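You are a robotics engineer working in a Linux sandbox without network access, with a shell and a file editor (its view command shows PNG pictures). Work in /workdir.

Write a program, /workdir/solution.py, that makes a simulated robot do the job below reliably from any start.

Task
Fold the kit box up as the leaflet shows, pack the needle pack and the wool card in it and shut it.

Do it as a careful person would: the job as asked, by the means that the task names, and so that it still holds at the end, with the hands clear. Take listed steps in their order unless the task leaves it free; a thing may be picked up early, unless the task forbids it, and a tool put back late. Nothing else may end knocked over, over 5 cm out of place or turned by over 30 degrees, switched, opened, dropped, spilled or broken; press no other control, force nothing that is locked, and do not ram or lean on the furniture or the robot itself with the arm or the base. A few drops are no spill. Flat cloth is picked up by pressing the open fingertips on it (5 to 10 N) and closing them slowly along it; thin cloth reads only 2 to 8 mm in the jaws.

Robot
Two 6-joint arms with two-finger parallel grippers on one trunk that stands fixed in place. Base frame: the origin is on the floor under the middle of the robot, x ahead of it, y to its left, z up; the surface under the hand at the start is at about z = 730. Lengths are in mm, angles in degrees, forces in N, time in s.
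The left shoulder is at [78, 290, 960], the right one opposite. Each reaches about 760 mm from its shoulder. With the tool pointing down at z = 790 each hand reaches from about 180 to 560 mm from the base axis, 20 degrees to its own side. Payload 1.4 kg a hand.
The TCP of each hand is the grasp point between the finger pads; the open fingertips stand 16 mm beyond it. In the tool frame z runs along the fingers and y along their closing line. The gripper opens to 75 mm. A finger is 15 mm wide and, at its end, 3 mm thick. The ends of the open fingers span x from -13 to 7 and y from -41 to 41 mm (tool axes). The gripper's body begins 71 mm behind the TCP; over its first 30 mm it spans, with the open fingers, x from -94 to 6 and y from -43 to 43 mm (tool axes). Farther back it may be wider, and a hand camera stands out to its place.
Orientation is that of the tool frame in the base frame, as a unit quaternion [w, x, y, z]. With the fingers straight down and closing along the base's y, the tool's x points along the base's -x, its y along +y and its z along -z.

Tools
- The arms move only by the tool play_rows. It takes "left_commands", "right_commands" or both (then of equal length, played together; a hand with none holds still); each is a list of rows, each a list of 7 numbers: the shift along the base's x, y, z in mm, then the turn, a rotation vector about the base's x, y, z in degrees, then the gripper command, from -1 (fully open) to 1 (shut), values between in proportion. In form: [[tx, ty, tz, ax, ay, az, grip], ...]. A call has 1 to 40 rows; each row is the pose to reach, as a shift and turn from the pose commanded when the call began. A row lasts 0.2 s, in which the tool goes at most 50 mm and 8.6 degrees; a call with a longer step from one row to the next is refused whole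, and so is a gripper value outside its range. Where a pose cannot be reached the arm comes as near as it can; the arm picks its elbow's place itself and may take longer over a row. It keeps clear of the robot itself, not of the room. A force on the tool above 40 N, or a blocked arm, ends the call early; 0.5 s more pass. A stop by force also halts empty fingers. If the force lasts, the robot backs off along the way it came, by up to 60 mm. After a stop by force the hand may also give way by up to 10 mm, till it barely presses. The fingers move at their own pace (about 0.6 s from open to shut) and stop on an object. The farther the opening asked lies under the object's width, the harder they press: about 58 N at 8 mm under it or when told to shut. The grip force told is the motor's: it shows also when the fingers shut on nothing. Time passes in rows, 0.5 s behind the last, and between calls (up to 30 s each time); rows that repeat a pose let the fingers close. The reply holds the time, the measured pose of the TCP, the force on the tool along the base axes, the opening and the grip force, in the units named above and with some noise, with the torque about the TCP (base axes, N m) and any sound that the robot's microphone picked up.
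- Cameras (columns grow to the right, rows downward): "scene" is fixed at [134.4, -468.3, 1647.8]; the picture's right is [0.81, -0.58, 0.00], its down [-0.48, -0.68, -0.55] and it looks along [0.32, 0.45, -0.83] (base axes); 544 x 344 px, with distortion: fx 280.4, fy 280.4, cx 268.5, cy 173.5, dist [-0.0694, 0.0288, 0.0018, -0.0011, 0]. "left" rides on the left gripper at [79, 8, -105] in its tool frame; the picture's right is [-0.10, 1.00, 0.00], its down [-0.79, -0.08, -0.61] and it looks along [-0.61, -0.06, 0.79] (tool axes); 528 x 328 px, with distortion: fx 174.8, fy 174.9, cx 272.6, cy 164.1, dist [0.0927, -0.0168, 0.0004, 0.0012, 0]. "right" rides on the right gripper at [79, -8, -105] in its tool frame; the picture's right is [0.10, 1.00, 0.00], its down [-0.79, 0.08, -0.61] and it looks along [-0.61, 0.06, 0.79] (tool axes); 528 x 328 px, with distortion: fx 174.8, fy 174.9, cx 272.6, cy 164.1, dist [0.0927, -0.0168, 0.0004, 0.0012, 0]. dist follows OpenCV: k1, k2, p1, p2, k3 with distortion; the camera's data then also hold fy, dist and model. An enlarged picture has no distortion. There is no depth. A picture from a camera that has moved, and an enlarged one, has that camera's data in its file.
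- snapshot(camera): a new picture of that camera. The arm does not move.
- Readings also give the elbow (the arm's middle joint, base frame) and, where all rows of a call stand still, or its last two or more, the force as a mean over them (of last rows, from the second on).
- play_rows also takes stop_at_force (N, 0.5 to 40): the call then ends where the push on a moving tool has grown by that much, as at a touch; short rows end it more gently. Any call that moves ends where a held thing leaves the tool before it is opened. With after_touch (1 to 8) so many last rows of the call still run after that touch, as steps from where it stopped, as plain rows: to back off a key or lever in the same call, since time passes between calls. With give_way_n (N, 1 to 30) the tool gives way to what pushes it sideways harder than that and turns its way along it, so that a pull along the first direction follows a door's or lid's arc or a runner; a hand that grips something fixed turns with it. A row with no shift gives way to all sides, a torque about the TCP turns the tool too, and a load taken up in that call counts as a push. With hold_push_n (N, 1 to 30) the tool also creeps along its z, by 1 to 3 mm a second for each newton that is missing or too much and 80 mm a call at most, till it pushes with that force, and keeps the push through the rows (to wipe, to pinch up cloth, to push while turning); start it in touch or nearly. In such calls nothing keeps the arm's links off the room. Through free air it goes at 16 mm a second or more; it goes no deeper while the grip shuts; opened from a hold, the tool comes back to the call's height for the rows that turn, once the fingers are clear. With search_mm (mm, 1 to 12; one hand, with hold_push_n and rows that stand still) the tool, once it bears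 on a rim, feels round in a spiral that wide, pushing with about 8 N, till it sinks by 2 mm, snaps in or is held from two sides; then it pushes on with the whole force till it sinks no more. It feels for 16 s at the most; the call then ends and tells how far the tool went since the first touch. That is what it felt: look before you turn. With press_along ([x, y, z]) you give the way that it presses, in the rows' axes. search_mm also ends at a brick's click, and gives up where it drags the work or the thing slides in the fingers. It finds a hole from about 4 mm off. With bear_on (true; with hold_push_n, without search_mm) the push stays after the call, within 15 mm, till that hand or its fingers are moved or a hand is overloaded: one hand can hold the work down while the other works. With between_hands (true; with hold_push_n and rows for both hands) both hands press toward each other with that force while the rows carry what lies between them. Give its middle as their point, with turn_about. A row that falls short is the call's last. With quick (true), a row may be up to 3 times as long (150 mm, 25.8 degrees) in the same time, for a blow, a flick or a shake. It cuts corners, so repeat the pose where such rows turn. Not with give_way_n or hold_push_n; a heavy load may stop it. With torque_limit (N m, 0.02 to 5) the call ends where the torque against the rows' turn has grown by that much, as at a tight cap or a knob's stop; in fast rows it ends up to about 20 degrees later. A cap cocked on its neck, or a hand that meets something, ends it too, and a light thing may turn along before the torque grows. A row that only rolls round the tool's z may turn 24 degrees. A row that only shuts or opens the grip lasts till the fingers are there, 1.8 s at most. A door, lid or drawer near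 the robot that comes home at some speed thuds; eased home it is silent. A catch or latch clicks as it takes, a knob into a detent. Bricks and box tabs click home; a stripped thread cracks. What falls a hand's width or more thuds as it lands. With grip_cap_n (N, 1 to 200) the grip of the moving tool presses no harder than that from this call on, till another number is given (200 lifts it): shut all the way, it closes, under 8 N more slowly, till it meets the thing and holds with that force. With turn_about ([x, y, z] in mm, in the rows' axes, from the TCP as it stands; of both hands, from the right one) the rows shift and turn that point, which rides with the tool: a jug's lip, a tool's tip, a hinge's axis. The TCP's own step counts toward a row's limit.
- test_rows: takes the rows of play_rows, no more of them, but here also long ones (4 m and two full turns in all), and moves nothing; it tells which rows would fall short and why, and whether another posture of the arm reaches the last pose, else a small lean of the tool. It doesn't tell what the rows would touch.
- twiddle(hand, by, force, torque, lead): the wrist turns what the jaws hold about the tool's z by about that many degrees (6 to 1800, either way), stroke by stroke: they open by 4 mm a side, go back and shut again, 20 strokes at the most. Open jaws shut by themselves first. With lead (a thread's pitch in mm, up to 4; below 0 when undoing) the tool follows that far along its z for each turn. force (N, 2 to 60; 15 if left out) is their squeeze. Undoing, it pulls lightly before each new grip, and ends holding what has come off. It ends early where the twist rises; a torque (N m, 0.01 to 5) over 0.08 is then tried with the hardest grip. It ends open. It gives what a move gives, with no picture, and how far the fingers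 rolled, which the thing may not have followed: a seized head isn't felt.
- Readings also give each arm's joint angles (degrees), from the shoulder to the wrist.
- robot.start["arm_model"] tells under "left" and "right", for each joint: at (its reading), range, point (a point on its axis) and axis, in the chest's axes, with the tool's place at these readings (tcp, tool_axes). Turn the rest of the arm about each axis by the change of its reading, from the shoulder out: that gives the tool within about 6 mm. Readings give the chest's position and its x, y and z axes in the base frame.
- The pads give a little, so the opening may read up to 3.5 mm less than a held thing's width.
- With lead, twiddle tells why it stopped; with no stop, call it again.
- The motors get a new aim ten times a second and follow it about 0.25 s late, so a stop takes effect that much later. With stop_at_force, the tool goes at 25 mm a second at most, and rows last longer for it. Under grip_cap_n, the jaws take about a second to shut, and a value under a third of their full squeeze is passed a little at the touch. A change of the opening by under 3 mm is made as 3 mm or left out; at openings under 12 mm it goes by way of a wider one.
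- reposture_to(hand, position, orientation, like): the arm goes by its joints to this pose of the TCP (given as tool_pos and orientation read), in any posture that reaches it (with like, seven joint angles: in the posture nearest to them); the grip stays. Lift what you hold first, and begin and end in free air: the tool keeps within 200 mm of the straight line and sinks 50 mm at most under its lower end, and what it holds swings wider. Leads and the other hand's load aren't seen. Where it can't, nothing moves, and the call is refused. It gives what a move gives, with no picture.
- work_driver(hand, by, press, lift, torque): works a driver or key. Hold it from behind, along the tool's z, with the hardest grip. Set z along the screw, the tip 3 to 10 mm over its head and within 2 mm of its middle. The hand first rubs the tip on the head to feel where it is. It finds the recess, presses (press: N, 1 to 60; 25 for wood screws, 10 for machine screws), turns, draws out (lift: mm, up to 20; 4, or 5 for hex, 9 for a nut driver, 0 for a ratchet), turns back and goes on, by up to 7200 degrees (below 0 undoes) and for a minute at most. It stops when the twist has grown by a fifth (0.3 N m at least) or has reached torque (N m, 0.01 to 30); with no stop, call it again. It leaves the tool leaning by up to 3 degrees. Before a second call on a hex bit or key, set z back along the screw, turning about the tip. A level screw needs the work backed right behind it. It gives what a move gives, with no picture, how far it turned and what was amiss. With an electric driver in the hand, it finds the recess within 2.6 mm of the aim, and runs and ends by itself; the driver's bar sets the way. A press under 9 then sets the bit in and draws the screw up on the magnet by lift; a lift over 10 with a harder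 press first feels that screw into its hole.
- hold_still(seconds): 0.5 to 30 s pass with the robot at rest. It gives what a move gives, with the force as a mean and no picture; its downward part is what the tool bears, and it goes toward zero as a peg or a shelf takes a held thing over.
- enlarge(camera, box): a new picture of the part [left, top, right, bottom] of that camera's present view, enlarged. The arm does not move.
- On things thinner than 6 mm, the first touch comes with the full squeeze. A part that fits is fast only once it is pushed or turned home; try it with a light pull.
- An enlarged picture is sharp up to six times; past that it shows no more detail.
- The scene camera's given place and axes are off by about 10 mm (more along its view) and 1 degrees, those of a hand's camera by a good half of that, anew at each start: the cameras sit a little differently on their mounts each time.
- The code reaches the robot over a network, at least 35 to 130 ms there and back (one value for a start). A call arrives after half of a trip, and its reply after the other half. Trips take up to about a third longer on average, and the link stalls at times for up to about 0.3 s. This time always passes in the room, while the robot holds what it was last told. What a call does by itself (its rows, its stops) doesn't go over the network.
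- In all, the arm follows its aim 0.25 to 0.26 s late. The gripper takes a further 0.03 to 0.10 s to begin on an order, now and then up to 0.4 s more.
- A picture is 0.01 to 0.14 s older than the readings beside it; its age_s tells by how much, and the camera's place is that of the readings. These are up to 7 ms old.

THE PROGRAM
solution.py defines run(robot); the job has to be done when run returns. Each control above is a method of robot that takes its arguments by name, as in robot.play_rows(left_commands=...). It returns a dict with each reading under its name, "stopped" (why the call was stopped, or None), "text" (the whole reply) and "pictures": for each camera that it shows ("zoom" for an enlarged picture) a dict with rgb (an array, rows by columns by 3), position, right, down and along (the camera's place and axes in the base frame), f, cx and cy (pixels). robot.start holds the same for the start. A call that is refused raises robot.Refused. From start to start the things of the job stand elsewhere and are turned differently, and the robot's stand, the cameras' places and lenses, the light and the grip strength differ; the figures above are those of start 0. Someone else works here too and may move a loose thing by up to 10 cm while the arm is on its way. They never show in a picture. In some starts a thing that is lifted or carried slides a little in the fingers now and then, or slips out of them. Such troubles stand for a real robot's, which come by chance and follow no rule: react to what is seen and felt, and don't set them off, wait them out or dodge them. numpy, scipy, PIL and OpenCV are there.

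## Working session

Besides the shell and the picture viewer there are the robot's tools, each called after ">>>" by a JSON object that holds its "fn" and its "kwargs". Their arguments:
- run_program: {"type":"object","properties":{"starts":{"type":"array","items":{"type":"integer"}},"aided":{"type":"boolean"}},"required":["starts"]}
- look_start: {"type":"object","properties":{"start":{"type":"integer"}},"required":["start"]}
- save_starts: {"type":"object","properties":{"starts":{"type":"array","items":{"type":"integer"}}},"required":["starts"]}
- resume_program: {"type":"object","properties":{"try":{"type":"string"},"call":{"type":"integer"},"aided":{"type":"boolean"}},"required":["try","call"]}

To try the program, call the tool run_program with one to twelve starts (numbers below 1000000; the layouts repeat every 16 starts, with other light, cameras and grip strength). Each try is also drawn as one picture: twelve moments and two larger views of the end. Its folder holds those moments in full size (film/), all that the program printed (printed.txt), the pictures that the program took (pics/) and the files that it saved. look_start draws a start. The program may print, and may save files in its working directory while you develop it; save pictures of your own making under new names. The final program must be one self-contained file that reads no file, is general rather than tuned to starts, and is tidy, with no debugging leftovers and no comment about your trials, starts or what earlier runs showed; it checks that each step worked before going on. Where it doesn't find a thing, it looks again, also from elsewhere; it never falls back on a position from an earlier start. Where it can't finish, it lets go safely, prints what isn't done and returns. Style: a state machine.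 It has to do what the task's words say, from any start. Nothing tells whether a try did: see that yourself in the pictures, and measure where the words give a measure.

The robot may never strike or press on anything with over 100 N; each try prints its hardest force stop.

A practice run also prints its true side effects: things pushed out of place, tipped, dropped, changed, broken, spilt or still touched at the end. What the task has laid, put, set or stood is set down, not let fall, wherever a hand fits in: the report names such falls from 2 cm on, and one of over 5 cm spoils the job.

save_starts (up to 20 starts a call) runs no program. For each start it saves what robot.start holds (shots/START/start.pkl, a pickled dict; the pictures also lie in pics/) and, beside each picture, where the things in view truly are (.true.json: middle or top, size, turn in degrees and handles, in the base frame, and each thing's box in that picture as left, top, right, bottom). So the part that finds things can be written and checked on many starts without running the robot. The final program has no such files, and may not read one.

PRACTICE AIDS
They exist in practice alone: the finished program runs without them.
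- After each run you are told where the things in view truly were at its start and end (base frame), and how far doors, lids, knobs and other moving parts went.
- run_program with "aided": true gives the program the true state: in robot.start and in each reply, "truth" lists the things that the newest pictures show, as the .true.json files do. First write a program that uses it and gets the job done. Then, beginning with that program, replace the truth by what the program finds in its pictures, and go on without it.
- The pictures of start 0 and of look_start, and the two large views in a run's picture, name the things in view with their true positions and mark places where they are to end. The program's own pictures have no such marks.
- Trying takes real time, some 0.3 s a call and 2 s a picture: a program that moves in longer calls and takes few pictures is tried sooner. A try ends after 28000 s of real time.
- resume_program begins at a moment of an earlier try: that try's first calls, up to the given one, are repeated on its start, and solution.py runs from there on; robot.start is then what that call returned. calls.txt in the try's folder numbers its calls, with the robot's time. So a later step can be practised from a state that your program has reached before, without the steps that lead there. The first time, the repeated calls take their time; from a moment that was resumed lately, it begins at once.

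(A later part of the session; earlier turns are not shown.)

```bash
cd /workdir && cat src/d_see.py
```

```text
# ---------------------------------------------------------------- seeing

FINGER = vec((7, 0, 17), (-7, 0, 17), (7, 4, 17), (-7, 4, 17), (-58, 0, -28), (-58, 14, -28), (7, 28, -48),
             (-62, 28, -48), (7, 0, -72), (-95, 0, -72), (-95, 30, -72), (7, 30, -72))
PALM = vec(*product((7, -95), (60, -60), (-66, -100)))
APEXES = vec((5.5, -39.6, 15.5), (5.5, 39.6, 15.5))
CAMERA_DOUBT = (1.0, 0.25)   # mm and degrees, once the arms are calibrated
EDGE_NOISE = 3.0             # variance of an edge point, in pixels squared

# length, width and height of each thing, and the length of its coloured part
THINGS = {"wool card": (110, 51, 18, 86), "needle pack": (135, 36, 20, 135)}
Patch = namedtuple("Patch", "place heading area cut whole")


def behind(balls, origin, rays):
    """Which rays from a point meet one of these balls."""
    centres = balls[:, :3] - origin
    along = np.maximum(rays / np.linalg.norm(rays, axis=-1, keepdims=True) @ centres.T, 0)
    return ((centres ** 2).sum(1) - along ** 2 < balls[:, 3] ** 2).any(-1)


class View:
    """A picture of a hand camera, freed of distortion, with the arm's reading at that moment."""

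    def __init__(self, arm, picture, other_arm, table_edge=-np.inf):
        self.arm, self.q, self.play = arm, arm.q, arm.play
        p, R = arm.reading
        self.mount = (R.T @ (picture["position"] - p),
                      R.T @ np.column_stack([picture[axis] for axis in ("right", "down", "along")]))
        self.f, self.centre = picture["f"], vec(picture["cx"], picture["cy"])
        given, plain = (vec((self.f, 0, self.centre[0]), (0, fy, self.centre[1]), (0, 0, 1))
                        for fy in (picture.get("fy", self.f), self.f))
        source = cv2.GaussianBlur(picture["rgb"].astype("f4"), (0, 0), 0.6)
        maps = cv2.initUndistortRectifyMap(given, vec(*picture.get("dist", np.zeros(5))), None, plain,
                                           source.shape[1::-1], cv2.CV_32FC1)
        rgb = cv2.remap(source, *maps, cv2.INTER_LINEAR, borderValue=(np.nan,) * 3)
        hidden = np.isnan(rgb[..., 0]).astype("u1")
        finger = FINGER + (0, arm.width / 2, 0)
        for part in (finger, finger * (1, -1, 1), PALM):
            cv2.fillConvexPoly(hidden, cv2.convexHull(self.pixels(part, self.mounted(arm.errors)).astype("i4")), 1)
        self.free = cv2.dilate(hidden, np.ones((7, 7)), borderValue=1) == 0
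        camera = self.camera()
        pixels = np.dstack(np.indices(hidden.shape)[::-1])
        self.open = (self.free & ~behind(other_arm, camera[0], self.rays(pixels, camera))
                     & (self.on_plane(pixels, TABLE, camera)[..., 0] > table_edge))
        self.rgb = np.nan_to_num(rgb) + 3
        self.sort_colours()

    def sort_colours(self):
        """Balance the colours on the white table, and mark what is table, card, wool and needle pack."""
        light = self.rgb.mean(2)
        grey = self.open & (np.ptp(self.rgb, axis=2) < 0.3 * light) & (light > 0.5 * np.percentile(light, 95))
        white = np.full(3, 200.0)
        if grey.sum() > 500:
            warmth = (self.rgb[..., 0] - self.rgb[..., 2]) / (3 * light)
            white = np.median(self.rgb[grey & (warmth < np.percentile(warmth[grey], 12) + 0.04)], axis=0)
        red, green, blue = np.moveaxis(self.rgb / white, 2, 0)
        self.light = (red + green + blue) / 3
        self.tint = (red - blue) / (3 * self.light)
        self.table = self.open & (self.light > 0.45) & (abs(self.tint) < 0.055)
        self.card = self.open & (self.light > 0.2) & (self.tint > 0.08) & (1 - blue / green > 0.8 * (1 - green / red))
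        self.things = {"wool card": self.open & (red > 0.2) & (green < 0.42 * red) & (blue > green),
                       "needle pack": self.open & (green > 0.2) & (self.tint < -0.06) & (green > 1.14 * red)}

    def imagined(self, aim):
        """This view as it would be framed from another pose."""
        view = copy.copy(self)
        view.q, view.play = self.arm.joints(aim)[0], 0
        return view

    def mounted(self, errors):
        return self.mount[0] + errors[12:15], turn(errors[15:]) @ self.mount[1]

    def camera(self, errors=None):
        """The camera's place and axes in the base frame."""
        errors = self.arm.errors if errors is None else errors
        (p, R), (place, axes) = self.arm.true_pose(self.q, self.play, errors), self.mounted(errors)
        return p + R @ place, R @ axes

    def pixels(self, points, camera):
        local = (points - camera[0]) @ camera[1]
        return local[..., :2] / np.maximum(local[..., 2:], 3) * self.f + self.centre

    def rays(self, pixels, camera):
        return (pixels - self.centre) / self.f @ camera[1][:, :2].T + camera[1][:, 2]

    def on_plane(self, pixels, height, camera):
        rays = self.rays(pixels, camera)
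        return camera[0] + rays * (height - camera[0][2]) / np.minimum(rays[..., 2:], -0.05)

    @staticmethod
    def sample(image, pixels, order=0):
        return map_coordinates(image, [pixels[..., 1], pixels[..., 0]], order=order)

    def drawn(self, box, camera, scale=1):
        """Where the box would show in this picture."""
        points, _, normals = box.rim
        image = np.zeros([scale * n for n in self.open.shape], "u1")
        for face in (-CARD / 2, CARD / 2):
            corners = (((self.pixels(points + face * normals, camera) + 0.5) * scale - 0.5) * 8).astype("i4")
            for outline in np.split(corners, np.flatnonzero(np.diff(RIM_PANEL)) + 1):
                cv2.fillPoly(image, [outline], 1, shift=3)
        return image.view(bool)

    def mismatch(self, box, camera):
        drawn = self.drawn(box, camera)
        return np.count_nonzero(drawn & self.table) - np.count_nonzero(drawn & self.card)

    def outline(self, box, camera):
        """The rim points that would show against the table: their numbers, places, pixels and normals."""
        points, outward, normals = box.rim
        along = np.cross(normals, outward)
        across = np.cross(along, points - camera[0])
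        across *= np.sign((across * outward).sum(1))[:, None]
        points = points + CARD / 2 * np.sign((across * normals).sum(1))[:, None] * normals
        at = self.pixels(points, camera)
        normal = (self.pixels(points + along, camera) - at)[:, ::-1] * (1, -1)
        normal *= np.sign((normal * (self.pixels(points + 1e-2 * across, camera) - at)).sum(1))[:, None]
        normal /= np.linalg.norm(normal, axis=1)[:, None] + 1e-9
        drawn, seen = self.drawn(box, camera, 3), outward.any(1) & ((points - camera[0]) @ camera[1][:, 2] > 20)
        for step in (1, 2.5, 4):
            seen &= ~self.sample(drawn, (at + step * normal + 0.5) * 3 - 0.5)
        for step in (-3, 3):
            seen &= self.sample(self.free, at + step * normal)
        return np.flatnonzero(seen), points[seen], at[seen], normal[seen]

    def edges(self, at, normal, reach):
        """How far along its normal the card's edge lies from each pixel (nan if none), and which can be judged."""
        steps = np.arange(-reach - 1.5, reach + 1.6, 0.5)
        line = at[:, None] + steps[:, None] * normal[:, None]
        tint, light = self.sample(self.tint, line, 1), self.sample(self.light * self.open, line, 1)
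        drop = (tint[:, :-4] - tint[:, 4:]) * (light[:, 4:] > 0.33) * (light[:, :-4] > 0.12)
        best = drop[:, 1:-1].argmax(1) + 1
        before, peak, after = (drop[np.arange(len(best)), best + i] for i in (-1, 0, 1))
        offset = steps[best + 2] + 0.25 * (before - after) / np.minimum(before - 2 * peak + after, -1e-6)
        offset[(peak < 0.025) | (abs(offset) > reach + 0.5)] = np.nan
        return offset, self.sample(self.table | self.card, at + 3.5 * normal) & self.sample(self.open, at - 3 * normal)

    def slopes(self, points, at, normal, camera, rates):
        """How outline pixels move along their normals with the box's unknowns, and with the camera's pose."""
        rays = points - camera[0]
        gradient = np.column_stack([self.f * normal, ((self.centre - at) * normal).sum(1)]) @ camera[1].T
        gradient /= (rays @ camera[1][:, 2])[:, None]
        return np.einsum("knj,nj->nk", rates, gradient), -np.hstack([gradient, np.radians(np.cross(rays, gradient))])

    def find(self, name, level=TABLE):
        """The patches of a thing's colour that lie on the table or on the card."""
        _, width, height, length = THINGS[name]
        camera, patches = self.camera(), []
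        mask = cv2.morphologyEx(self.things[name].astype("u1"), cv2.MORPH_CLOSE, np.ones((5, 5)))
        for contour in cv2.findContours(mask, cv2.RETR_EXTERNAL, cv2.CHAIN_APPROX_SIMPLE)[0]:
            hull = cv2.convexHull(contour)
            if cv2.contourArea(hull) < 40:
                continue
            blob = cv2.fillConvexPoly(np.zeros_like(mask), hull, 1)
            ring, surround = (cv2.dilate(blob, np.ones((size, size))) > blob for size in (9, 27))
            foot, top = (cv2.convexHull(self.on_plane(hull[:, 0], z, camera)[:, :2].astype("f4"))
                         for z in (level, level + height))
            area, shape = cv2.intersectConvexConvex(foot, top)
            if 300 < area < 1.6 * length * width and np.mean((self.table | self.card)[surround]) > 0.3:
                middle, size, angle = cv2.minAreaRect(shape)
                cut = self.open[ring].mean() < 0.97
                whole = not cut and abs(max(size) - length) < 16 and height - 6 < min(size) < width + 12
                patches.append(Patch(vec(*middle, level), angle + 90 * (size[1] > size[0]), area, cut, whole))
        return [patch for patch in patches if patch.place[0] < 800 and abs(patch.place[1]) < 750]


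class Fit:
    """The box laid into views. Unknowns: the box's place, crease angles, and a shift and turn of each camera."""

    def __init__(self, views, box, creases=(), place=(10, 10, 4), camera=CAMERA_DOUBT):
        self.views, self.prior, self.names = views, box, list(creases)
        self.cameras = [view.camera() for view in views]
        self.size = 3 + len(self.names)
        self.spread = vec(*place, *[creases[name] for name in self.names], *np.repeat(camera * len(views), 3))
        self.values = np.zeros(len(self.spread))
        self.covariance = np.diag(self.spread[:self.size] ** 2)
        self.share, self.count = 0.0, 0

    def model(self, values):
        old = self.prior
        angles = {name: old.angles[name] + value for name, value in zip(self.names, values[3:])}
        return (Box(*(vec(old.x, old.y, old.yaw) + values[:3]), {**old.angles, **angles}),
                [(place + change[:3], turn(change[3:]) @ axes)
                 for (place, axes), change in zip(self.cameras, values[self.size:].reshape(-1, 6))])

    @property
    def box(self):
        return self.model(self.values)[0]

    def rates(self):
        """How the rim points move with each unknown of the box."""
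        steps = 0.01 * np.eye(len(self.values))[:self.size]
        return (vec(*[self.model(self.values + step)[0].rim[0] for step in steps]) - self.box.rim[0]) / 0.01

    def cost(self, values):
        box, cameras = self.model(values)
        return (sum(view.mismatch(box, camera) for view, camera in zip(self.views, cameras))
                + 8 * np.sum((values / self.spread) ** 2))

    def search(self, steps=(1, 0.5, 0.25)):
        """Match areas: scan each doubtful crease, then creep downhill in steps that are shares of each spread."""
        axes, best = np.diag(self.spread), self.cost(self.values)
        for share in steps:
            for sweep in range(12):
                start = best
                for i in np.flatnonzero(self.spread >= 3):
                    scan = 3 <= i < self.size and self.spread[i] > 10 and share == 1 and sweep < 2
                    trials = [self.values + move * axes[i]
                              for move in (np.linspace(-5, 2.5, 31) if scan else (-share, share))]
                    costs = [self.cost(trial) for trial in trials]
                    if min(costs) < best:
                        best, self.values = min(costs), trials[np.argmin(costs)]
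                if best > start - 3:
                    break
        return self

    def refine(self, reaches=(8, 5, 3, 2, 2)):
        """Match edges. Notes the share of the outline that was found, and the doubt that is left."""
        stiffness = np.diag(EDGE_NOISE / self.spread ** 2)
        for reach in reaches:
            (box, cameras), rates, parts = self.model(self.values), self.rates(), []
            for view, camera in zip(self.views, cameras):
                index, points, at, normal = view.outline(box, camera)
                offset, clear = view.edges(at, normal, reach)
                parts.append([part[clear]
                              for part in (-offset, *view.slopes(points, at, normal, camera, rates[:, index]))])
            misses, by_box, by_camera = zip(*parts)
            miss, slopes = np.concatenate(misses), np.hstack([np.vstack(by_box), block_diag(*by_camera)])
            for _ in range(4):
                weight = np.nan_to_num(1 / (1 + (miss / max(0.6, reach / 4)) ** 2))
                normal = slopes.T @ (slopes * weight[:, None]) + stiffness
                step = -np.linalg.solve(normal, slopes.T @ np.nan_to_num(weight * miss) + stiffness @ self.values)
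                self.values += step
                miss = miss + slopes @ step
        self.count = np.count_nonzero(abs(miss) < 1.2)
        self.share = self.count / max(len(miss), 1)
        self.covariance = EDGE_NOISE * np.linalg.inv(normal)[:self.size, :self.size]
        return self

    def foresee(self, views, other_arm, table_edge):
        """For each imagined view: the doubt that it would leave, and how much of the outline it would show."""
        box, rates, results = self.box, self.rates(), []
        known = block_diag(np.linalg.inv(self.covariance), np.diag(np.repeat(CAMERA_DOUBT, 3) ** -2))
        for view in views:
            camera = view.camera()
            index, points, at, normal = view.outline(box, camera)
            clear = view.on_plane(at + 4 * normal, TABLE, camera)[:, 0] > table_edge
            clear &= ~behind(other_arm, camera[0], points - camera[0])
            slopes = np.hstack(view.slopes(points, at, normal, camera, rates[:, index]))[clear]
            variances = np.diag(np.linalg.inv(known + slopes.T @ slopes / EDGE_NOISE))
            results.append((np.sqrt(variances[:self.size]), clear.sum()))
        return results


CELL = 5.0
GRID = np.dstack([*np.meshgrid(np.arange(100, 900, CELL), np.arange(-700, 700, CELL), indexing="ij"),
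                  np.full((160, 280), TABLE)])


def from_above(views, kind):
    """In how many views each cell of the table's plane shows as table, as card, or at all (open)."""
    return sum(view.sample(getattr(view, kind), view.pixels(GRID, view.camera())).astype("f4") for view in views)


def find_blank(views):
    """The place and turn at which the flat blank best covers the card that is seen."""
    evidence, finds = from_above(views, "card") - from_above(views, "table"), []
    for yaw in range(-180, 180, 6):
        shape = np.zeros((151, 151), "u1")
        for *_, outline in PANELS.values():
            corners = vec(*outline) @ turn(Z * yaw)[:2, :2].T / CELL + 75
            cv2.fillPoly(shape, [corners[:, ::-1].round().astype("i4")], 1)
        weights = 1.6 * shape - 0.6 * cv2.dilate(shape, np.ones((15, 15)))
        score = cv2.filter2D(evidence, -1, weights.astype("f4"), borderType=cv2.BORDER_CONSTANT)
        finds.append((score.max(), *GRID.reshape(-1, 3)[score.argmax(), :2], yaw))
    return Box(*max(finds)[1:])


def find_table_edge(views, box):
    """The x at which the white table begins. Where that does not show, as far as the flat blank reaches."""
    blank = cv2.convexHull(((box.cloud[:, 1::-1] - GRID[0, 0, 1::-1]) / CELL).astype("i4"))
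    bare = (abs(GRID[..., 1]) < 320) & (cv2.fillConvexPoly(np.zeros(GRID.shape[:2], "u1"), blank, 1) == 0)
    white, seen = (np.convolve((from_above(views, kind) * bare).sum(1), np.ones(5), "valid")
                   for kind in ("table", "open"))
    xs = GRID[5:-4, 0, 0]
    step = (white[5:] / (seen[5:] + 50) - (white[:-5] + 50) / (seen[:-5] + 50)) * (xs < box.x - 80)
    return xs[step.argmax()] if step.max() > 0.25 else box.cloud[:, 0].min()


def find_apexes(views):
    """The pixels of the two dark fingertips, which alone stay put in all views of one camera."""
    still, finds, zoom = np.median([view.rgb.max(2) for view in views], axis=0), [], 8
    for u, v in views[0].pixels(APEXES, views[0].mount).astype(int) - 25:
        window = still[v:v + 55, u:u + 51]
        level = 0.45 * np.percentile(window, 5) + 0.55 * np.median(window[:12])
        dark = cv2.resize(window, None, fx=zoom, fy=zoom, interpolation=cv2.INTER_CUBIC) < level
        _, labels, stats, _ = cv2.connectedComponentsWithStats(dark.astype("u1"))
        rows, columns = np.nonzero(labels == 1 + np.argmax(stats[1:, cv2.CC_STAT_AREA]))
        finds.append((u + (columns[rows < rows.min() + 1.5 * zoom].mean() + 0.5) / zoom - 0.5,
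                      v + rows.min() / zoom - 0.5))
    return vec(*finds)


class Calibration:
    """Both arms' errors and the blank's place, from the camera poses that pictures of the flat blank tell."""

    SPREAD = np.tile(np.repeat((2, 2, 8, 1, 6, 0.7), 3), 2)

    def __init__(self, arms, box):
        self.arms, self.box, self.sightings, self.apexes = arms, box, [], {}

    def add(self, view):
        """Note where the camera is on the blank. False if the blank does not show well."""
        fit = Fit([view], self.box, place=(0.01,) * 3, camera=(10, 3)).search().refine()
        if fit.share < 0.85 or fit.count < 110:
            return False
        (place, axes), (R, t) = fit.model(fit.values)[1][0], self.box.frames["floor"]
        self.sightings.append((view, R.T @ (place - t), R.T @ axes))
        return True

    def misses(self, values):
        errors, (R, t) = dict(zip(HANDS, values[3:].reshape(2, 18))), Box(*values[:3]).frames["floor"]
        parts = []
        for view, on_blank, turned in self.sightings:
            place, axes = view.camera(errors[view.arm.hand])
            parts += [place + 250 * axes[:, 2] - t - R @ (on_blank + 250 * turned[:, 2]),
                      4 * rotvec(axes @ (R @ turned).T)]
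        for hand, (view, found) in self.apexes.items():
            parts.append(5 * (view.pixels(APEXES, view.mounted(errors[hand])) - found).ravel())
        return np.concatenate([*parts, values[3:] / self.SPREAD])

    def solve(self):
        """Update the arms and the blank. Gives the miss of each sighting, in mm."""
        start = np.concatenate([(self.box.x, self.box.y, self.box.yaw), *[self.arms[hand].errors for hand in HANDS]])
        result = least_squares(self.misses, start, loss="soft_l1", f_scale=2, x_scale="jac", max_nfev=15)
        self.box = Box(*result.x[:3])
        for hand, errors in zip(HANDS, result.x[3:].reshape(2, 18)):
            self.arms[hand].errors = errors
            self.arms[hand].rest()
        return np.linalg.norm(result.fun[:6 * len(self.sightings)].reshape(-1, 6), axis=1)
```

```bash
cd /workdir && cat src/e_move.py
```

```text
# ---------------------------------------------------------------- getting about and looking

GAZE = vec(-sind(18), 0, cosd(18))   # the middle of what the fingers leave free of the picture


def fingertip(R, toward, width, tilt=0):
    """The tool point at the end of the pad of the finger that lies toward a direction; if tilted, its low corner."""
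    return vec(6 * np.sign(tilt), np.sign(R[:, 1] @ toward) * width / 2, 16)


def leaning(camera_side, lean, toward=None):
    """The tool pointing down, with its wrist leant toward a direction (by default the camera's side)."""
    toward = camera_side if toward is None else toward
    return turn(np.cross(Z, toward) * lean) @ tool_axes(-Z, camera_side)


def clearance(hand, aim, points):
    balls = bulk(hand, aim)[:-5]
    return np.min(cdist(balls[:, :3], points) - balls[:, 3:], initial=100)


def best(options, what):
    """The choice with the highest score among (score, choice) pairs."""
    if not options:
        raise Trouble(f"no way was found to {what}")
    return max(options, key=lambda option: option[0])[1]


class Mover(Body):
    """Free moves round the box, and pictures that keep its model true."""

    def __init__(self, robot):
        super().__init__(robot)
        self.box = None
        self.table_edge, self.far_limit = 0.0, np.inf
        self.framing = {}

    def balls(self, hand):
        return bulk(hand, self.arms[hand].aim)

    def holding(self, hand):
        return self.arms[hand].aim.force.any()

    def above(self, hand, aim, margin=20):
        """The aim, lifted till the hand and its load pass over the box and over low things."""
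        load = [(*(aim.tcp + aim.R @ ball[:3]), ball[3]) for ball in self.carrying]
        balls = np.vstack([bulk(hand, aim)[:-5], *load])
        lift = np.max(TABLE + (0 if load else 45) + balls[:, 3] - balls[:, 2])
        if self.box:
            cloud = self.box.airspace
            reach = (balls[:, 3:] + margin) ** 2 - cdist(balls[:, :2], cloud[:, :2], "sqeuclidean")
            lift = max(lift, np.max(np.where(reach > 0, cloud[:, 2] + np.sqrt(abs(reach)) - balls[:, 2:3], 0)))
        return aim.but(max(lift, 0) * Z)

    def route(self, hand, aim):
        """Up, across by the joints, and down to an aim. The arm draws in where it gets no higher as it is."""
        arm, options = self.arms[hand], []
        start, end = (arm.reachable(self.above(hand, a.about(TIP).but(force=(0, 0, 0))))
                      for a in (arm.aim.but(width=max(arm.aim.width, aim.width)), aim))
        q0, q1 = arm.joints(start)[0], arm.joints(end)[0]
        count = int(max(abs(q1 - q0).max() / 7, np.linalg.norm(end.place - start.place) / 30)) + 2
        for bow in (0, 50, 100, 150):
            across = [arm.aim_at(q, start.width) for q in np.linspace(q0, q1, count)]
            across = [a.but(bow * min(1, 2.5 * t, 2.5 - 2.5 * t) * unit((arm_foot(hand) - a.place) * (1, 1, 0)))
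                      for a, t in zip(across, np.linspace(0, 1, count))]
            heights = np.maximum([self.above(hand, a).place[2] for a in across], min(start.place[2], end.place[2]))
            heights = np.minimum(np.maximum.accumulate(heights), np.maximum.accumulate(heights[::-1])[::-1])
            way = [arm.reachable(a.but((heights[max(i - 1, 0):i + 2].max() - a.place[2]) * Z))
                   for i, a in enumerate(across)]
            lack = sum(self.above(hand, a, 14).place[2] - a.place[2] for a in way)
            options.append((-lack - bow / 20, [a.but(width=aim.width) for a in way]))
            if lack < 3:
                break
        return [start.but(width=arm.aim.width), *best(options, "get across"), end, aim]

    def travel(self, hand, aim, yielding=False):
        """Go to an aim through free air. The other hand makes way first, unless it holds the box."""
        arm = self.arms[hand]
        if arm.unsure:
            self.lift(hand, 30)
            arm.regain()
        way = self.route(hand, aim)
        if not yielding and not self.holding(other(hand)):
            if min(gap(bulk(hand, step), self.balls(other(hand))) for step in way) < 25:
                self.park(other(hand))
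        arm.trim[:] = 0
        self.move(hand, *way, aim, stride=40, swing=7.5)
        if arm.unsure:
            arm.regain()
            self.move(hand, aim)

    def park(self, hand):
        place = arm_foot(hand) * (1, 1.6, 1) + 190 * X
        aim = Aim(place - 15 * Z, leaning(unit(arm_foot(hand) - place), 0), OPEN)
        if np.linalg.norm(self.arms[hand].place() - aim.place) > 30:
            self.travel(hand, aim, yielding=True)

    def approach(self, hand, aim, within=2.0):
        self.travel(hand, aim)
        self.settle(hand, within=within)

    def lift(self, hand, by=40):
        arm = self.arms[hand]
        eased = arm.aim.but(force=(0, 0, 0))
        self.move(hand, eased, arm.reachable(eased.but(by * Z)))

    def let_go(self, hand, width=30, by=45):
        """Open the jaws and draw them back along the fingers."""
        arm = self.arms[hand]
        self.move(hand, arm.aim.but(force=(0, 0, 0), width=width))
        self.move(hand, arm.reachable(arm.aim.but(-by * arm.aim.R[:, 2])))

    def picture(self, hand, table_edge=-np.inf):
        picture = self.robot.snapshot(camera=hand)["pictures"][hand]
        view = View(self.arms[hand], picture, self.balls(other(hand)), table_edge)
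        if self.arms[hand].width > OPEN - 3:
            self.framing[hand] = view
        return view

    def viewpoints(self, hand, target, distance):
        """The free poses from which a hand's camera faces a target."""
        arm, home, aims = self.arms[hand], bearing(arm_foot(hand) - target), []
        holder = self.balls(other(hand)) if self.holding(other(hand)) else None
        for side, lean, roll in product(range(-105, 106, 35), (-15, 5, 25, 42), (-28, 0, 28)):
            R = turn(heading(home + side) * roll) @ leaning(heading(home + side), lean)
            aim = Aim(target, R, OPEN, HAND_CAMERA + distance * GAZE).about(TIP)
            if arm.room([aim]) > 4:
                aim = self.above(hand, aim, 30)
                balls = bulk(hand, aim)
                if (arm.room([aim]) > 4 and trunk_gap(hand, balls) > 20
                        and np.max(balls[:-5, 0] + balls[:-5, 3]) < self.far_limit
                        and (holder is None or gap(balls, holder) > 35)):
                    aims.append(aim)
        return aims

    def foresee(self, hand, fit, aims):
        return fit.foresee([self.framing[hand].imagined(aim) for aim in aims], self.balls(other(hand)), self.table_edge)

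    def look(self, hand, folded=(), touched=(), guesses=()):
        """Measure where the box lies, the creases that were just folded, and those that may have shifted a little.

        Guesses are other sets of angles that may have come about. A crease that shows poorly keeps its expected
        angle, unless the pictures speak against it.
        """
        arm, views, tried = self.arms[hand], [], []
        creases = {**dict.fromkeys(touched, 6.0), **dict.fromkeys(folded, 25.0)}
        wanted = vec(1, 1, 0.4, *[1.2 if name in folded else 4 for name in creases])
        fit = Fit(views, self.box, creases)
        if self.box.angles["back wall"] > 25 > self.box.angles["lid"]:
            guesses = [*guesses, {"tipped": 1 - self.box.angles["tipped"]}]
        if not self.holding(other(hand)):
            self.park(other(hand))
        for _ in range(5):
            box = fit.box
            target = 0.3 * box.place(0, 0) + 0.7 * np.mean([box.middle(name) for name in folded or ["floor"]], axis=0)
            aims = self.viewpoints(hand, target, 240) or self.viewpoints(hand, target, 360)
            aims = [aim for aim in aims if all(abs(arm.joints(aim)[0] - q).max() > 12 for q in tried)] or aims
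            options = [(-np.sum((doubt / wanted) ** 2) - 0.004 * abs(arm.joints(aim)[0] - arm.q).max(), aim)
                       for aim, (doubt, _) in zip(aims, self.foresee(hand, fit, aims))]
            self.travel(hand, best(options, "look at the box"))
            views.append(self.picture(hand, self.table_edge))
            tried.append(arm.q)
            fit = Fit(views, self.box, creases).search().refine()
            for rival in (Fit(views, self.box, creases),
                          *[Fit(views, self.box.but(guess), creases).search() for guess in guesses]):
                if rival.refine().share > fit.share + 0.04 and rival.count > 0.9 * fit.count:
                    fit = rival
            if fit.share < 0.7:
                views = views[-1:]
                moved = Fit(views, self.box, place=(40, 40, 16)).search((1, 0.5, 0.25, 0.12)).box
                fit = Fit(views, moved, creases).search().refine()
            if fit.share >= 0.7 and fit.count > 40:
                doubts, expected = np.sqrt(np.diag(fit.covariance)), fit.prior.angles
                self.box = fit.box.but(expected)
                if len(views) > 2 or len(views) > bool(folded) and np.all(doubts < 2 * wanted):
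                    self.box = fit.box.but({name: expected[name] for name, change, doubt
                                            in zip(creases, fit.values[3:], doubts[3:]) if abs(change) < 2 * doubt > 6})
                    return
        raise Trouble("the box does not show as it should")
```

```bash
cd /workdir && sed -n 1,260p src/f_fold.py
```

```text
# ---------------------------------------------------------------- handling the card

def astride(crease, roll, tilt, camera_side):
    """The tool with its jaws across a crease, leant out over the flap by roll and along the crease by tilt."""
    along = np.cross(Z, crease.out)
    return turn(along * roll) @ leaning(along * np.sign(along @ camera_side), tilt)


class Stroke:
    """One finger stands on the card inside a crease; the other takes the flap's edge and rolls it over.

    A low flap only comes up part of the way. A high one is then squeezed on to the peak angle.
    """

    def __init__(self, flap, side, tilt, roll, peak, widest, load):
        length, start = flap.length, max(flap.angle, 0)
        self.flap, self.side, self.tilt, self.low = flap, side, tilt, start < 18
        self.load, self.cap = load, 15 if self.low else 13
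        self.foot = min(length, (64 if start < 25 else 61) - length * cosd(max(0, start - 3)), 10 + start, widest)
        roll, first = min(roll, asind((length - 9) / self.foot)), -3 if self.low else 0
        squeeze, self.way = 14 if self.low else 9, []
        for angle in np.linspace(first, roll, int((roll - first) / 7) + 2):
            rise = min(length, length * sind(start) + self.foot * sind(angle))
            span = np.sqrt(length ** 2 - rise ** 2) + self.foot * cosd(angle) + 1.5
            self.way.append(self.stand(angle, span).but(width=span - squeeze))
        self.span = self.way[0].width + squeeze
        self.opened = self.stand(first, min(OPEN, self.span + 13))
        self.released = self.stand(roll, OPEN)
        self.clear = self.stand(min(roll, 25), OPEN).but(55 * Z, force=(0, 0, 0))
        self.peak, self.closing = roll + asind(rise / length), []
        if rise > length * sind(55):
            self.peak = min(peak, roll + 94 + asind((self.foot * cosd(roll) - 2.4) / length))
            last = (self.foot * sind(self.peak) + 1.5 + 3 * sind(roll) * cosd(self.peak)) / sind(self.peak - roll)
            self.closing = [self.stand(roll, width) for width in np.linspace(self.way[-1].width, last, 3)[1:]]
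        self.roll = roll

    def stand(self, roll, width):
        R, inward = astride(self.flap, -roll, self.tilt, self.side), -self.flap.out
        return Aim(self.flap.point + self.foot * inward + (CARD / 2 + 3 * sind(max(roll, 0))) * Z, R, width,
                   fingertip(R, inward, width, self.tilt), -self.load * Z)


def sweeping(flap, R, angle, moment):
    """The back of the shut fingers on a standing flap: on its edge till it is upright, and then on its face."""
    point, radius = fingertip(R, -flap.out, 7), flap.length - 11
    if angle < 90:
        point, radius = fingertip(R, -flap.out, 10) - 11 * Z, flap.length
    return Aim(flap.face(angle, radius), R, 0, point, moment / radius * flap.normal(angle))


def along_flap(flap, side, slope, tilt, depth):
    """The shut fingers on a flap of this slope, so deep from its edge."""
    return Aim(flap.at(slope, flap.length - depth), astride(flap, 90 - slope, tilt, side), 0)


def lid_way(box, goal, depth, push):
    """Holding the flap of the lid, take the back wall from one angle to another."""
    way = []
    for stage in (box.toward(goal, share) for share in np.linspace(0, 1, 9)[1:]):
        flap, lid = stage.flap("lid flap", -15 * stage.away), stage.flap("lid")
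        aim = along_flap(flap, -stage.away, np.clip(flap.angle, 58, 90), 15, depth)
        way.append(aim.but(force=push * lid.normal(lid.angle)))
    return way


def side_grip(box, facing, lean):
    """The shut fingers on the near side of the tray, leant toward its front."""
    side, back = box.crease(box.pair("side")[1]), box.frames["floor"][0][:, 1]
    along = back * sind(lean) - side.radial(side.angle) * cosd(lean)
    return Aim(side.at(side.angle, 30), tool_axes(along, facing * back), 0)


def pull_way(box, shift, depth, slope):
    """Holding the inner wall, draw the front wall up against the ears."""
    way, start = [], box.angles["front wall"]
    for t in np.linspace(0, 1, 13)[1:]:
        angle = start + (90 - start) * t
        folded = box.but({"front wall": angle})
        inner, wall = folded.flap("inner wall", shift), folded.flap("front wall")
        R = astride(inner, (90 - slope) * (1 - t) - 10 * t, 0, -box.away)
        way.append(Aim(inner.point, R, 0, TIP + (inner.length - depth) * Z,
                       (0.5 + 4.3 * t) * wall.normal(angle) - 3.5 * (1 - t) * wall.radial(angle)))
    return way


def carry_way(box, shift):
    """With one open finger, bring the front wall upright and the inner wall over the ears."""
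    rest, top, inner = (box.angles[name] for name in FRONT)
    way = []
    for wall, more_top, more_inner, push in ((rest, 0, 0, 0), (65, 3, 2, 1), (78, 8, 4, 2), (88, 15, 8, 2.5),
                                             (88, 25, 15, 3), (88, 41, 25, 3.5), (88, 90, 90, 4)):
        angles = wall, min(top + more_top, 92), min(inner + more_inner, max(inner, 50))
        flap = box.but(dict(zip(FRONT, angles))).flap("inner wall", shift)
        R = astride(flap, 40, 0, -box.away)
        way.append(Aim(flap.face(flap.angle, 28), R, 46, fingertip(R, box.back, 48), push * flap.normal(flap.angle)))
    return way


def lid_push(box, back_wall, lid, push=0.0, pull=0.0):
    """The shut fingertips on the outside of the lid, at these angles of the back wall and of the lid."""
    flap = box.but({"back wall": back_wall, "lid": lid}).flap("lid")
    R = astride(flap, max(114 - flap.angle, 15), 0, -box.away)
    return Aim(flap.face(flap.angle, 65), R, 0, fingertip(R, -flap.out, 5),
               push * flap.normal(flap.angle) + pull * flap.radial(flap.angle))


def cup(box, lean, depth=None, out=0.0, force=(0, 0, 0), width=13):
    """The jaws astride the top of the front wall, so that the inner finger is a ramp for the lid's flap."""
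    R, depth = leaning(-box.away, lean, -box.back), depth or width * sind(lean)
    return Aim(box.place(0, -78 - out, 54 - depth), R, width, fingertip(R, -box.back, width), force)


class Folder(Mover):
    """The handgrips that fold the box. Each leaves in the model the angles that it should have made."""

    stopped_strokes = 0   # in a row

    @property
    def lid_hand(self):
        return "left" if self.box.back[1] > 0 else "right"

    @property
    def front_hand(self):
        return other(self.lid_hand)

    def press(self, hand, aim, force, yielding=False):
        """Come down on the card and bear on it."""
        self.travel(hand, aim.but(8 * Z), yielding)
        self.settle(hand, within=2)
        self.move(hand, aim.but(-3 * Z), aim.but(force=-force * Z), stride=6)

    def hold(self, hand, places, work, force):
        """Hold the box down at one of these places, as far as may be from the other hand's work."""
        arm, busy, options = self.arms[hand], np.vstack([bulk(other(hand), aim) for aim in work]), []
        for place, side, lean in product(places, range(-90, 91, 30), (0, 15, 30, 42)):
            R = leaning(heading(bearing(arm_foot(hand) - place) + side), lean)
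            aim = Aim(place, R, 0, fingertip(R, X, 0, lean))
            loaded = aim.but(force=-force * Z)
            room = arm.room([loaded, aim.but(80 * Z)])
            if room > 3:
                walls = self.box.standing[self.box.standing[:, 2] > place[2] + 6]
                options.append((min(gap(bulk(hand, aim), busy), 60) + 0.3 * min(room, 30)
                                + 3 * min(clearance(hand, aim, walls), 8) - 0.1 * lean - 3 * arm.bearable(loaded)[2], aim))
        self.press(hand, best(options, "hold the box down"), force, yielding=True)

    def work(self, hand, *aims, stride=10, swing=6, **options):
        """Move one hand while the other, which holds the box down, takes up its push."""
        hold, path = self.arms[other(hand)].aim, self.arms[hand].path(aims, stride, swing)
        counter = [hold.but(force=(*-0.7 * aim.force[:2], hold.force[2])) for aim in path]
        self.move_both({hand: path, other(hand): counter}, stride=50, swing=9, **options)

    def slide(self, goal, load=14):
        """Bear on the card with both hands, and slide it to another place. The fingers slip by about a tenth."""
        stages, ways = [self.box.toward(goal, share) for share in np.linspace(0, 1.12, 5)], {}
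        front = (-30, 0, 25) if self.box.angles["front wall"] > 10 else (-130, -90, -50, -10)
        for hand, spots in ((self.front_hand, front), (self.lid_hand, (230, 195, 160))):
            options = []
            for spot, across, side, lean in product(spots, (0, -35), range(-90, 91, 30), (0, 15, 30)):
                places = [box.place(across, spot, CARD) for box in stages]
                R = leaning(heading(bearing(arm_foot(hand) - places[2]) + side), lean)
                way = [Aim(place, R, 0, fingertip(R, X, 0, lean)) for place in places]
                room = self.arms[hand].room([aim.but(lift * Z) for aim in way[::2] for lift in (-20, 60)])
                if room > 3:
                    free = min(clearance(hand, aim, box.standing) for aim, box in zip(way[::2], stages[::2]))
                    apart = [gap(bulk(hand, a), bulk(other(hand), b)) for a, b in zip(way, ways.get(other(hand), ()))]
                    options.append((min(room, 25) + 3 * min(free, 8) + min([50, *apart]) + 0.1 * abs(spot - 80)
                                    + 0.2 * across - 0.05 * abs(side) - 0.1 * lean, way))
            ways[hand] = best(options, "slide the box")
        for hand, way in ways.items():
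            self.press(hand, way[0], load)
        pull = {hand: 0.3 * load * unit(way[-1].place - way[0].place + 1e-3 * X) for hand, way in ways.items()}
        self.move_both({hand: [aim.but(force=pull[hand] - load * Z) for aim in way[1:]] for hand, way in ways.items()},
                       stride=10)
        for _ in range(4):
            lags = {hand: (way[-1].place - self.arms[hand].place(way[-1].point)) * (1, 1, 0)
                    for hand, way in ways.items()}
            if all(lags[hand] @ unit(pull[hand]) < 4 for hand in HANDS):
                break
            for hand, lag in lags.items():
                pull[hand] += lag / max(8, np.linalg.norm(lag) / 1.2)
            self.move_both({hand: [way[-1].but(force=pull[hand] - load * Z)] for hand, way in ways.items()})
        for arm in self.arms.values():
            arm.rest()
        self.move_both({hand: [arm.aim, arm.aim.but(20 * Z)] for hand, arm in self.arms.items()})
        self.box = goal

    def plan_stroke(self, name, hands, spots, peak, widest):
        """The hand and the stroke that fold a crease farthest within the arms' limits; lighter after a stopped one."""
        options, press = [], 23 - 2.5 * (self.stopped_strokes % 3)
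        for spot in spots:
            flap = self.box.flap(name, spot)
            along = np.cross(Z, flap.out)
            others = self.box.standing[np.linalg.norm(np.cross(self.box.standing - flap.point, along), axis=1) > 83]
            rolls = (45, 39, 33, 28) if flap.angle >= 27 else (33, 28)
            for hand, facing, tilt, roll in product(hands, (1, -1), (0, 15, 28), rolls):
                arm, stroke = self.arms[hand], Stroke(flap, facing * along, tilt, roll, peak, widest, press)
                loaded = [stroke.opened, stroke.way[len(stroke.way) // 2], stroke.way[-1], stroke.released]
                free = [stroke.opened.but(55 * Z, force=(0, 0, 0)), stroke.clear]
                if stroke.closing and stroke.roll > peak - 95:
                    continue
                if min(arm.joints(aim)[1] for aim in loaded + free) > 0:
                    room, load = arm.room(loaded + free), min(-arm.bearable(aim)[2] for aim in loaded)
                    free_way = min(clearance(hand, aim, others) for aim in (stroke.opened, stroke.released))
                    options.append((8 * min(room, 4) + 0.1 * min(room, 20) + stroke.roll + 0.5 * stroke.peak
                                    - 0.2 * tilt + 2 * load + 2 * min(free_way, 5), (hand, stroke)))
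        return best(options, f"fold the {name}")

    def stroke(self, name, hands, spots, peak, widest=np.inf):
        """Fold a level crease by one stroke. Gives the hand."""
        hand, stroke = self.plan_stroke(name, hands, spots, peak, widest)
        opened, way, released, touching = stroke.opened, stroke.way, stroke.released, []
        if stroke.low:
            opened, way[0] = (aim.about(aim.point * (1, 0, 1)) for aim in (opened, way[0]))
            touching = [way[0].but(width=stroke.span, force=0.5 * way[0].force), way[0].but(width=stroke.span)]
        self.park(other(hand))
        self.approach(hand, opened.but(6 * Z, force=(0, 0, 0)), within=1.2)
        self.stopped_strokes += 1
        self.move(hand, opened.but(-3 * Z, force=(0, 0, 0)), opened.but(force=opened.force / 3), stride=9)
        for aim in (opened.but(force=opened.force / 2), *touching) if stroke.low else [opened]:
            self.move(hand, aim, grip_cap_n=stroke.cap)
        for first in range(-1, len(way), 2):
            self.move(hand, *way[max(first, 0):first + 2], swing=2.5, grip_cap_n=stroke.cap)
        for aim in stroke.closing:
            self.move(hand, aim, swing=8, grip_cap_n=24)
        self.wait(3 if stroke.closing else 1)
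        self.move(hand, released.but(force=0.55 * released.force))
        self.move(hand, released.but(force=-2 * Z))
        self.move(hand, released.but(8 * Z, force=(0, 0, 0)), stroke.clear)
        self.box = self.box.but({name: max(self.box.angles[name], springback(stroke.peak))})
        self.stopped_strokes = 0
        return hand

    def sweep_side(self, name, force):
        """Turn a half raised side over onto the floor and press it there, so that it springs back upright."""
        box, options = self.box, []
        for hand, along, facing, tilt in product(HANDS, (-25, 0, 25), (1, -1), (0, 12, 24)):
            arm, flap = self.arms[hand], box.flap(name, along * box.back)
            R = astride(flap, 0, tilt, facing * box.back)
            way = [sweeping(flap, R, angle, min(4 * (angle - flap.angle), 35 + 1.65 * angle))
                   for angle in np.linspace(flap.angle, 140, 14)]
            before = way[0].but(14 * flap.out)
            pressed = sweeping(flap, R, 148, 0).but(force=-force * (Z + 0.22 * flap.out))
            if min(arm.joints(aim)[1] for aim in (before.but(50 * Z), pressed)) > 3:
                score = min(arm.room([before, *way[::4], pressed]), 12) - 3 * arm.bearable(pressed)[2] - 0.3 * tilt
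                options.append((score + 0.05 * along * (1 if hand == self.lid_hand else -1),
                                (hand, flap, before, way, pressed)))
        hand, flap, before, way, pressed = best(options, f"fold the {name}")
        self.travel(hand, self.above(hand, before))
        self.hold(other(hand), [box.place(0, -150 if hand == self.lid_hand else 160, CARD)], way[::4], 12)
        self.approach(hand, before)
        for part in (way[:5], way[5:10], way[10:], [pressed]):
            self.move(hand, *part, stride=10)
        self.wait(4)
        self.box = box.but({name: 90, **{ear: -22 for ear in CREASES if PANELS[ear][0] == name}})
        back = [sweeping(flap, before.R, angle, 3 * (angle - 88)) for angle in (140, 125, 110, 95, 88)]
        self.move(hand, *back, back[-1].but(14 * flap.out), stride=15)
        self.lift(hand, 40)
        self.lift(other(hand), 40)
```

```bash
cd /workdir && sed -n 260,490p src/f_fold.py
```

```text
        self.lift(other(hand), 40)
        return hand

    def ear_way(self, hand, name, peak):
        """The poses that take an ear from above and turn it in, with the camera on the side that suits the arm."""
        side, start = PANELS[name][0], self.box.angles[name]
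        box = self.box.but({side: np.clip(self.box.angles[side], 80, 89)})
        crease, axis = box.crease(name), box.crease(side).radial(box.angles[side])
        options = []
        for ahead, (facing, radius) in product(range(0, 61, 10), ((-1, 43), (1, 47))):
            way = [Aim(crease.at(angle, radius) + 6 * axis, tool_axes(-axis, facing * crease.radial(angle)), 0)
                   for angle in np.linspace(start + ahead, peak, 16)]
            aside = max(0, crease.length * sind(ahead) - 22)
            way.insert(0, way[0].but(-aside * crease.normal(start + ahead), width=min(40 + ahead, OPEN)))
            options.append((min(self.arms[hand].room(way), 4), way))
        return best(options, f"fold the {name}")

    def fold_ear(self, hand, name, peak):
        way = self.ear_way(hand, name, peak)
        self.approach(hand, way[0].but(-28 * way[0].R[:, 2]))
        self.move(hand, way[0], stride=14)
        self.move(hand, way[1].but(width=12))
        if self.grip(hand, 0, cap=30) > 1:
            self.move(hand, *way[1:], swing=8)
            self.wait(5)
            turned = [np.linalg.norm(rotvec(aim.R @ way[-1].R.T)) for aim in way]
            self.move(hand, *[aim for aim, angle in zip(way[:0:-1], turned[:0:-1]) if angle < 68], swing=8)
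            self.box = self.box.but({name: springback(peak)})
        self.let_go(hand, 20, 35)

    def take_flap(self, hand, flap, slope, tilt, *holding):
        """Take a lifted flap by its faces while the other hand holds the box. Gives how deep the jaws hold it, or 0."""
        arm, side = self.arms[hand], -self.box.away
        edge, along = flap.face(flap.angle, flap.length), flap.radial(slope)
        spare = 7 if edge[2] < TABLE + 35 else 12
        overlap = min(max(20 - flap.length + (edge - flap.point) @ along, 15),
                      (edge[2] - TABLE - 10 * cosd(slope)) / sind(slope))
        width = overlap * np.tan(np.radians(slope - flap.angle)) + 2 * spare + 7
        first = along_flap(flap, side, slope, tilt, 0).but(
            place=edge - overlap * along + (width / 2 - spare) * flap.normal(slope), width=width)
        before = first.but((overlap + 8) * along)
        self.travel(hand, self.above(hand, before))
        self.hold(other(hand), *holding)
        self.approach(hand, before)
        self.move(hand, first, stride=12)
        self.settle(hand, within=2.5)
        if self.grip(hand, 0, cap=20) <= 1:
            return 0
        depth = overlap
        if arm.width < 5:
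            depth = np.clip(flap.length - (arm.place()[2] - flap.point[2]) / sind(slope), overlap - 4, overlap + 12)
        self.move(hand, along_flap(flap, side, slope, tilt, depth), stride=10, grip_cap_n=200)
        return depth

    def pull_front(self, hand):
        """Take the lifted inner wall, and with it bend the front wall up."""
        box, shift = self.box, -20 * self.box.away
        flap, places = box.flap("inner wall", shift), [box.place(x, 45, CARD) for x in (-15, 0, 15)]
        slope = min(flap.angle + 30, 90)
        depth = self.take_flap(hand, flap, slope, 0, places, pull_way(box, shift, 20, slope), 15)
        if depth:
            way = pull_way(box, shift, depth, slope)
            for part in (way[:4], way[4:8], way[8:]):
                self.move(hand, *part, stride=12)
            self.wait(4)
            self.move(hand, *[aim.but(force=aim.force * k) for aim, k in zip(way[10:5:-1], (0.7, 0.5, 0.3, 0.1, 0))])
            self.box = box.but({"front wall": 49, "inner wall": 26})
        self.let_go(hand, 36)
        self.lift(other(hand), 70)

    def bend_wall_top(self, hand):
        """Clamp the inner wall and the wall top together, and bend the crease below them.

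        A clamp that has caught the front wall too is dragged along by it, and is then set again less deep.
        """
        box, arm = self.box, self.arms[hand]
        wall, slope = box.flap("front wall", -5 * box.away), box.angles["front wall"] + box.angles["wall top"]
        slope += 0.87 * box.angles["inner wall"]
        angles = np.linspace(slope, wall.angle + 81, 4)[1:]

        def clamp(angle, short, width=0, down=0):
            R = astride(wall, 90 - angle, 15, -box.away)
            return Aim(wall.at(wall.angle, wall.length), R, width, TIP + short * Z, -down * Z)

        def bends(short):
            for angle in angles:
                self.move(hand, clamp(angle, short, down=4))
                if -arm.miss()[0] @ box.back > 13:
                    return False
            return True

        before = clamp(slope, 0, 28).but(66 * wall.radial(slope))
        self.travel(hand, self.above(hand, before))
        self.hold(other(hand), [box.place(0, 170, CARD)], [clamp(angle, 0) for angle in angles], 15)
        self.approach(hand, before)
        for short in (0, 2.5, 5, 7.5):
            self.move(hand, clamp(slope, short, 28), stride=15)
            self.settle(hand, within=1.2)
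            if self.grip(hand, 0, cap=40) < 1:
                break
            if bends(short):
                self.wait(2)
                self.move(hand, clamp(wall.angle + 51, short, down=1))
                self.box = box.but({"front wall": wall.angle - 7, "wall top": 41, "inner wall": 16})
                break
            self.move(hand, clamp(slope + 10, short))
            self.grip(hand, 28)
        self.let_go(hand, 26, 65)
        self.lift(other(hand), 40)

    def lock_front(self, hand):
        """Carry the inner wall over the ears, squeeze it against the front wall, and drag it down till its tabs click.

        Where the tabs stick short of their slots, the jaws take it again lower down; where they stay out, higher up.
        """
        box, shift = self.box, -20 * self.box.away
        way, wall = carry_way(box, shift), box.flap("front wall", shift)

        def squeeze(height, width, lean=0, push=0.0, down=0.0):
            R = astride(wall, lean, 0, -box.away)
            return Aim(wall.face(90, height - CARD / 2), R, width, fingertip(R, -box.back, width),
                       push * box.back - down * Z)

        before = way[0].but(-15 * box.back)
        self.travel(hand, self.above(hand, before))
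        self.hold(other(hand), [box.place(x, 50, CARD) for x in (-15, 0, 15)], [*way, squeeze(12, 20)], 16)
        self.approach(hand, before)
        for aim in way:
            self.work(hand, aim)
        steps = [(32, 50, 28, 4.5, 1.5), (30, 47, 15, 4.5, 1.8), (24, 43, 4, 4, 2.5), (17, 37, 0, 3, 3.5),
                 (12, 29, 0, 2, 4), (11, 20, 0, 2, 3)]
        for _ in range(4):
            for step in steps:
                self.work(hand, squeeze(*step), grip_cap_n=25)
            self.work(hand, squeeze(steps[-1][0], 10, push=1, down=1).but(width=0), grip_cap_n=200)
            self.wait(1)
            for cap in (200, 5):
                self.work(hand, squeeze(7, 10, push=1, down=9).but(width=0), grip_cap_n=cap)
            self.wait(1)
            if self.clicks >= 2:
                break
            steps = [(14, 34, 0, 2.5, 0), (7, 34, 0, 2.5, 2.5), (7, 22, 0, 2, 2.5)]
            if self.arms[hand].width < 11.5:
                steps = [(10, 17, 0, 1, 0), (25, 17, 0, 1, 0)]
        self.work(hand, squeeze(11, 10).but(width=30), grip_cap_n=200)
        self.box = box.but(LOCKED)
        self.let_go(hand, 30, 65)
        self.lift(other(hand), 70)

    def press_wall_top(self, hand, across):
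        """Push the tabs of the inner wall home in their slots."""
        self.box = self.box.but(LOCKED)
        self.press(hand, Aim(self.box.place(across, -70, 56), leaning(-self.box.back, 0), 0), 27)
        self.wait(1)
        self.lift(hand)

    def raise_lid(self, hand):
        """Take the lid by its lifted flap, and with it bend the back wall upright."""
        box, upright = self.box, self.box.but({"back wall": 91, "lid": 9})
        flap, places = box.flap("lid flap", -15 * box.away), [box.place(x, -10, CARD) for x in (-15, 0, 15)]
        depth = self.take_flap(hand, flap, max(flap.angle, 58), 15, places, lid_way(box, upright, 20, 0), 12)
        if depth:
            self.move(hand, *lid_way(box, upright, depth, 1.2), stride=20)
            self.wait(4)
            self.box = box.but({"back wall": 42, "lid flap": box.angles["lid flap"] - 12})
            self.move(hand, *lid_way(upright, self.box, depth, 0), stride=20)
        self.let_go(hand, 36)
        self.lift(other(hand), 70)

    def lead(self, goal):
        """Take the locked tray by its near side, and draw it along, or rock it onto its lid or back."""
        eased, options = goal.but({"tipped": 0.9 * goal.angles["tipped"]}), []
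        for hand, facing, lean in product(HANDS, (1, -1), (0, 15, 30)):
            way = [side_grip(self.box.toward(eased, share), facing, lean) for share in np.linspace(0, 1, 5)]
            before, after = (aim.but(-40 * aim.R[:, 2], width=30) for aim in (way[0], way[-1]))
            room = self.arms[hand].room([before, *way, after])
            if room > 3:
                options.append((min(room, 25) - 0.1 * lean, (hand, before, way)))
        hand, before, way = best(options, "take the tray by its side")
        self.park(other(hand))
        self.approach(hand, before, within=3)
        self.move(hand, way[0].but(width=30), stride=14)
        if self.grip(hand, 0, cap=25) > 1:
            self.move(hand, *[aim.but(force=-Z) for aim in way[1:]], stride=12, swing=4)
            self.box = goal
        self.let_go(hand, 30, 40)

    def shut_lid(self, hand):
        """Push the lid over while the other hand holds the front wall and leads the flap in behind it."""
        box, guide = self.box, other(hand)
        rest, lid = box.angles["back wall"] + 4, box.angles["lid"]
        first = lid_push(box, rest, lid)

        def step(aim, lean, down):
            counter = 1.2 * box.back - down * Z - 0.8 * aim.force * (1, 1, 0)
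            self.move_both({hand: [aim], guide: [cup(box, lean, force=counter)]}, stride=12)

        self.travel(hand, first.but(30 * box.back - 70 * first.R[:, 2]))
        self.move(hand, first.but(30 * box.back))
        self.travel(guide, cup(box, 42, 5.7, 12))
        self.settle(guide, hand, within=1.2)
        self.move(guide, cup(box, 42, 5.7, -2.5), stride=8, grip_cap_n=200)
        self.move(guide, cup(box, 42, 10, -2))
        self.move(guide, cup(box, 42, force=1.2 * box.back - 10 * Z))
        self.move(hand, first)
        for wall, angle, push, pull, lean, down in (
                (62, 3, 0.7, 0, 42, 10), (88, 12, 1.9, 0, 42, 10), (90, 25, 2, 0.6, 42, 10), (90, 38, 2, 1.1, 42, 10),
                (90, 50, 2.2, 1.2, 42, 7), (90, 62, 2.6, 1.2, 42, 7), (90, 63, 3.5, 1, 32, 5), (90, 66, 7, 1, 20, 4),
                (90, 72, 13, 0, 20, 3), (90, 78, 13, -1, 23, 2), (90, 82, 11, -1, 28, 2), (90, 84, 6, -1, 47, 0)):
            step(lid_push(box, max(wall, rest), max(angle, lid), push, pull), lean, down)
        ramp = self.arms[guide].aim
        self.move(guide, ramp.but(-35 * ramp.R[:, 2], force=(0, 0, 0)))
        self.move(hand, lid_push(box, 90, 89, 6))
        self.wait(2)
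        self.box = box.but(SHUT)
        self.lift(hand, 50)

    def press_lid(self, hand):
        self.approach(hand, lid_push(self.box, self.box.angles["back wall"], self.box.angles["lid"] - 8))
        self.move(hand, lid_push(self.box, 90, 89, 10))
        self.wait(2)
        self.box = self.box.but(SHUT)
        self.lift(hand, 50)
```

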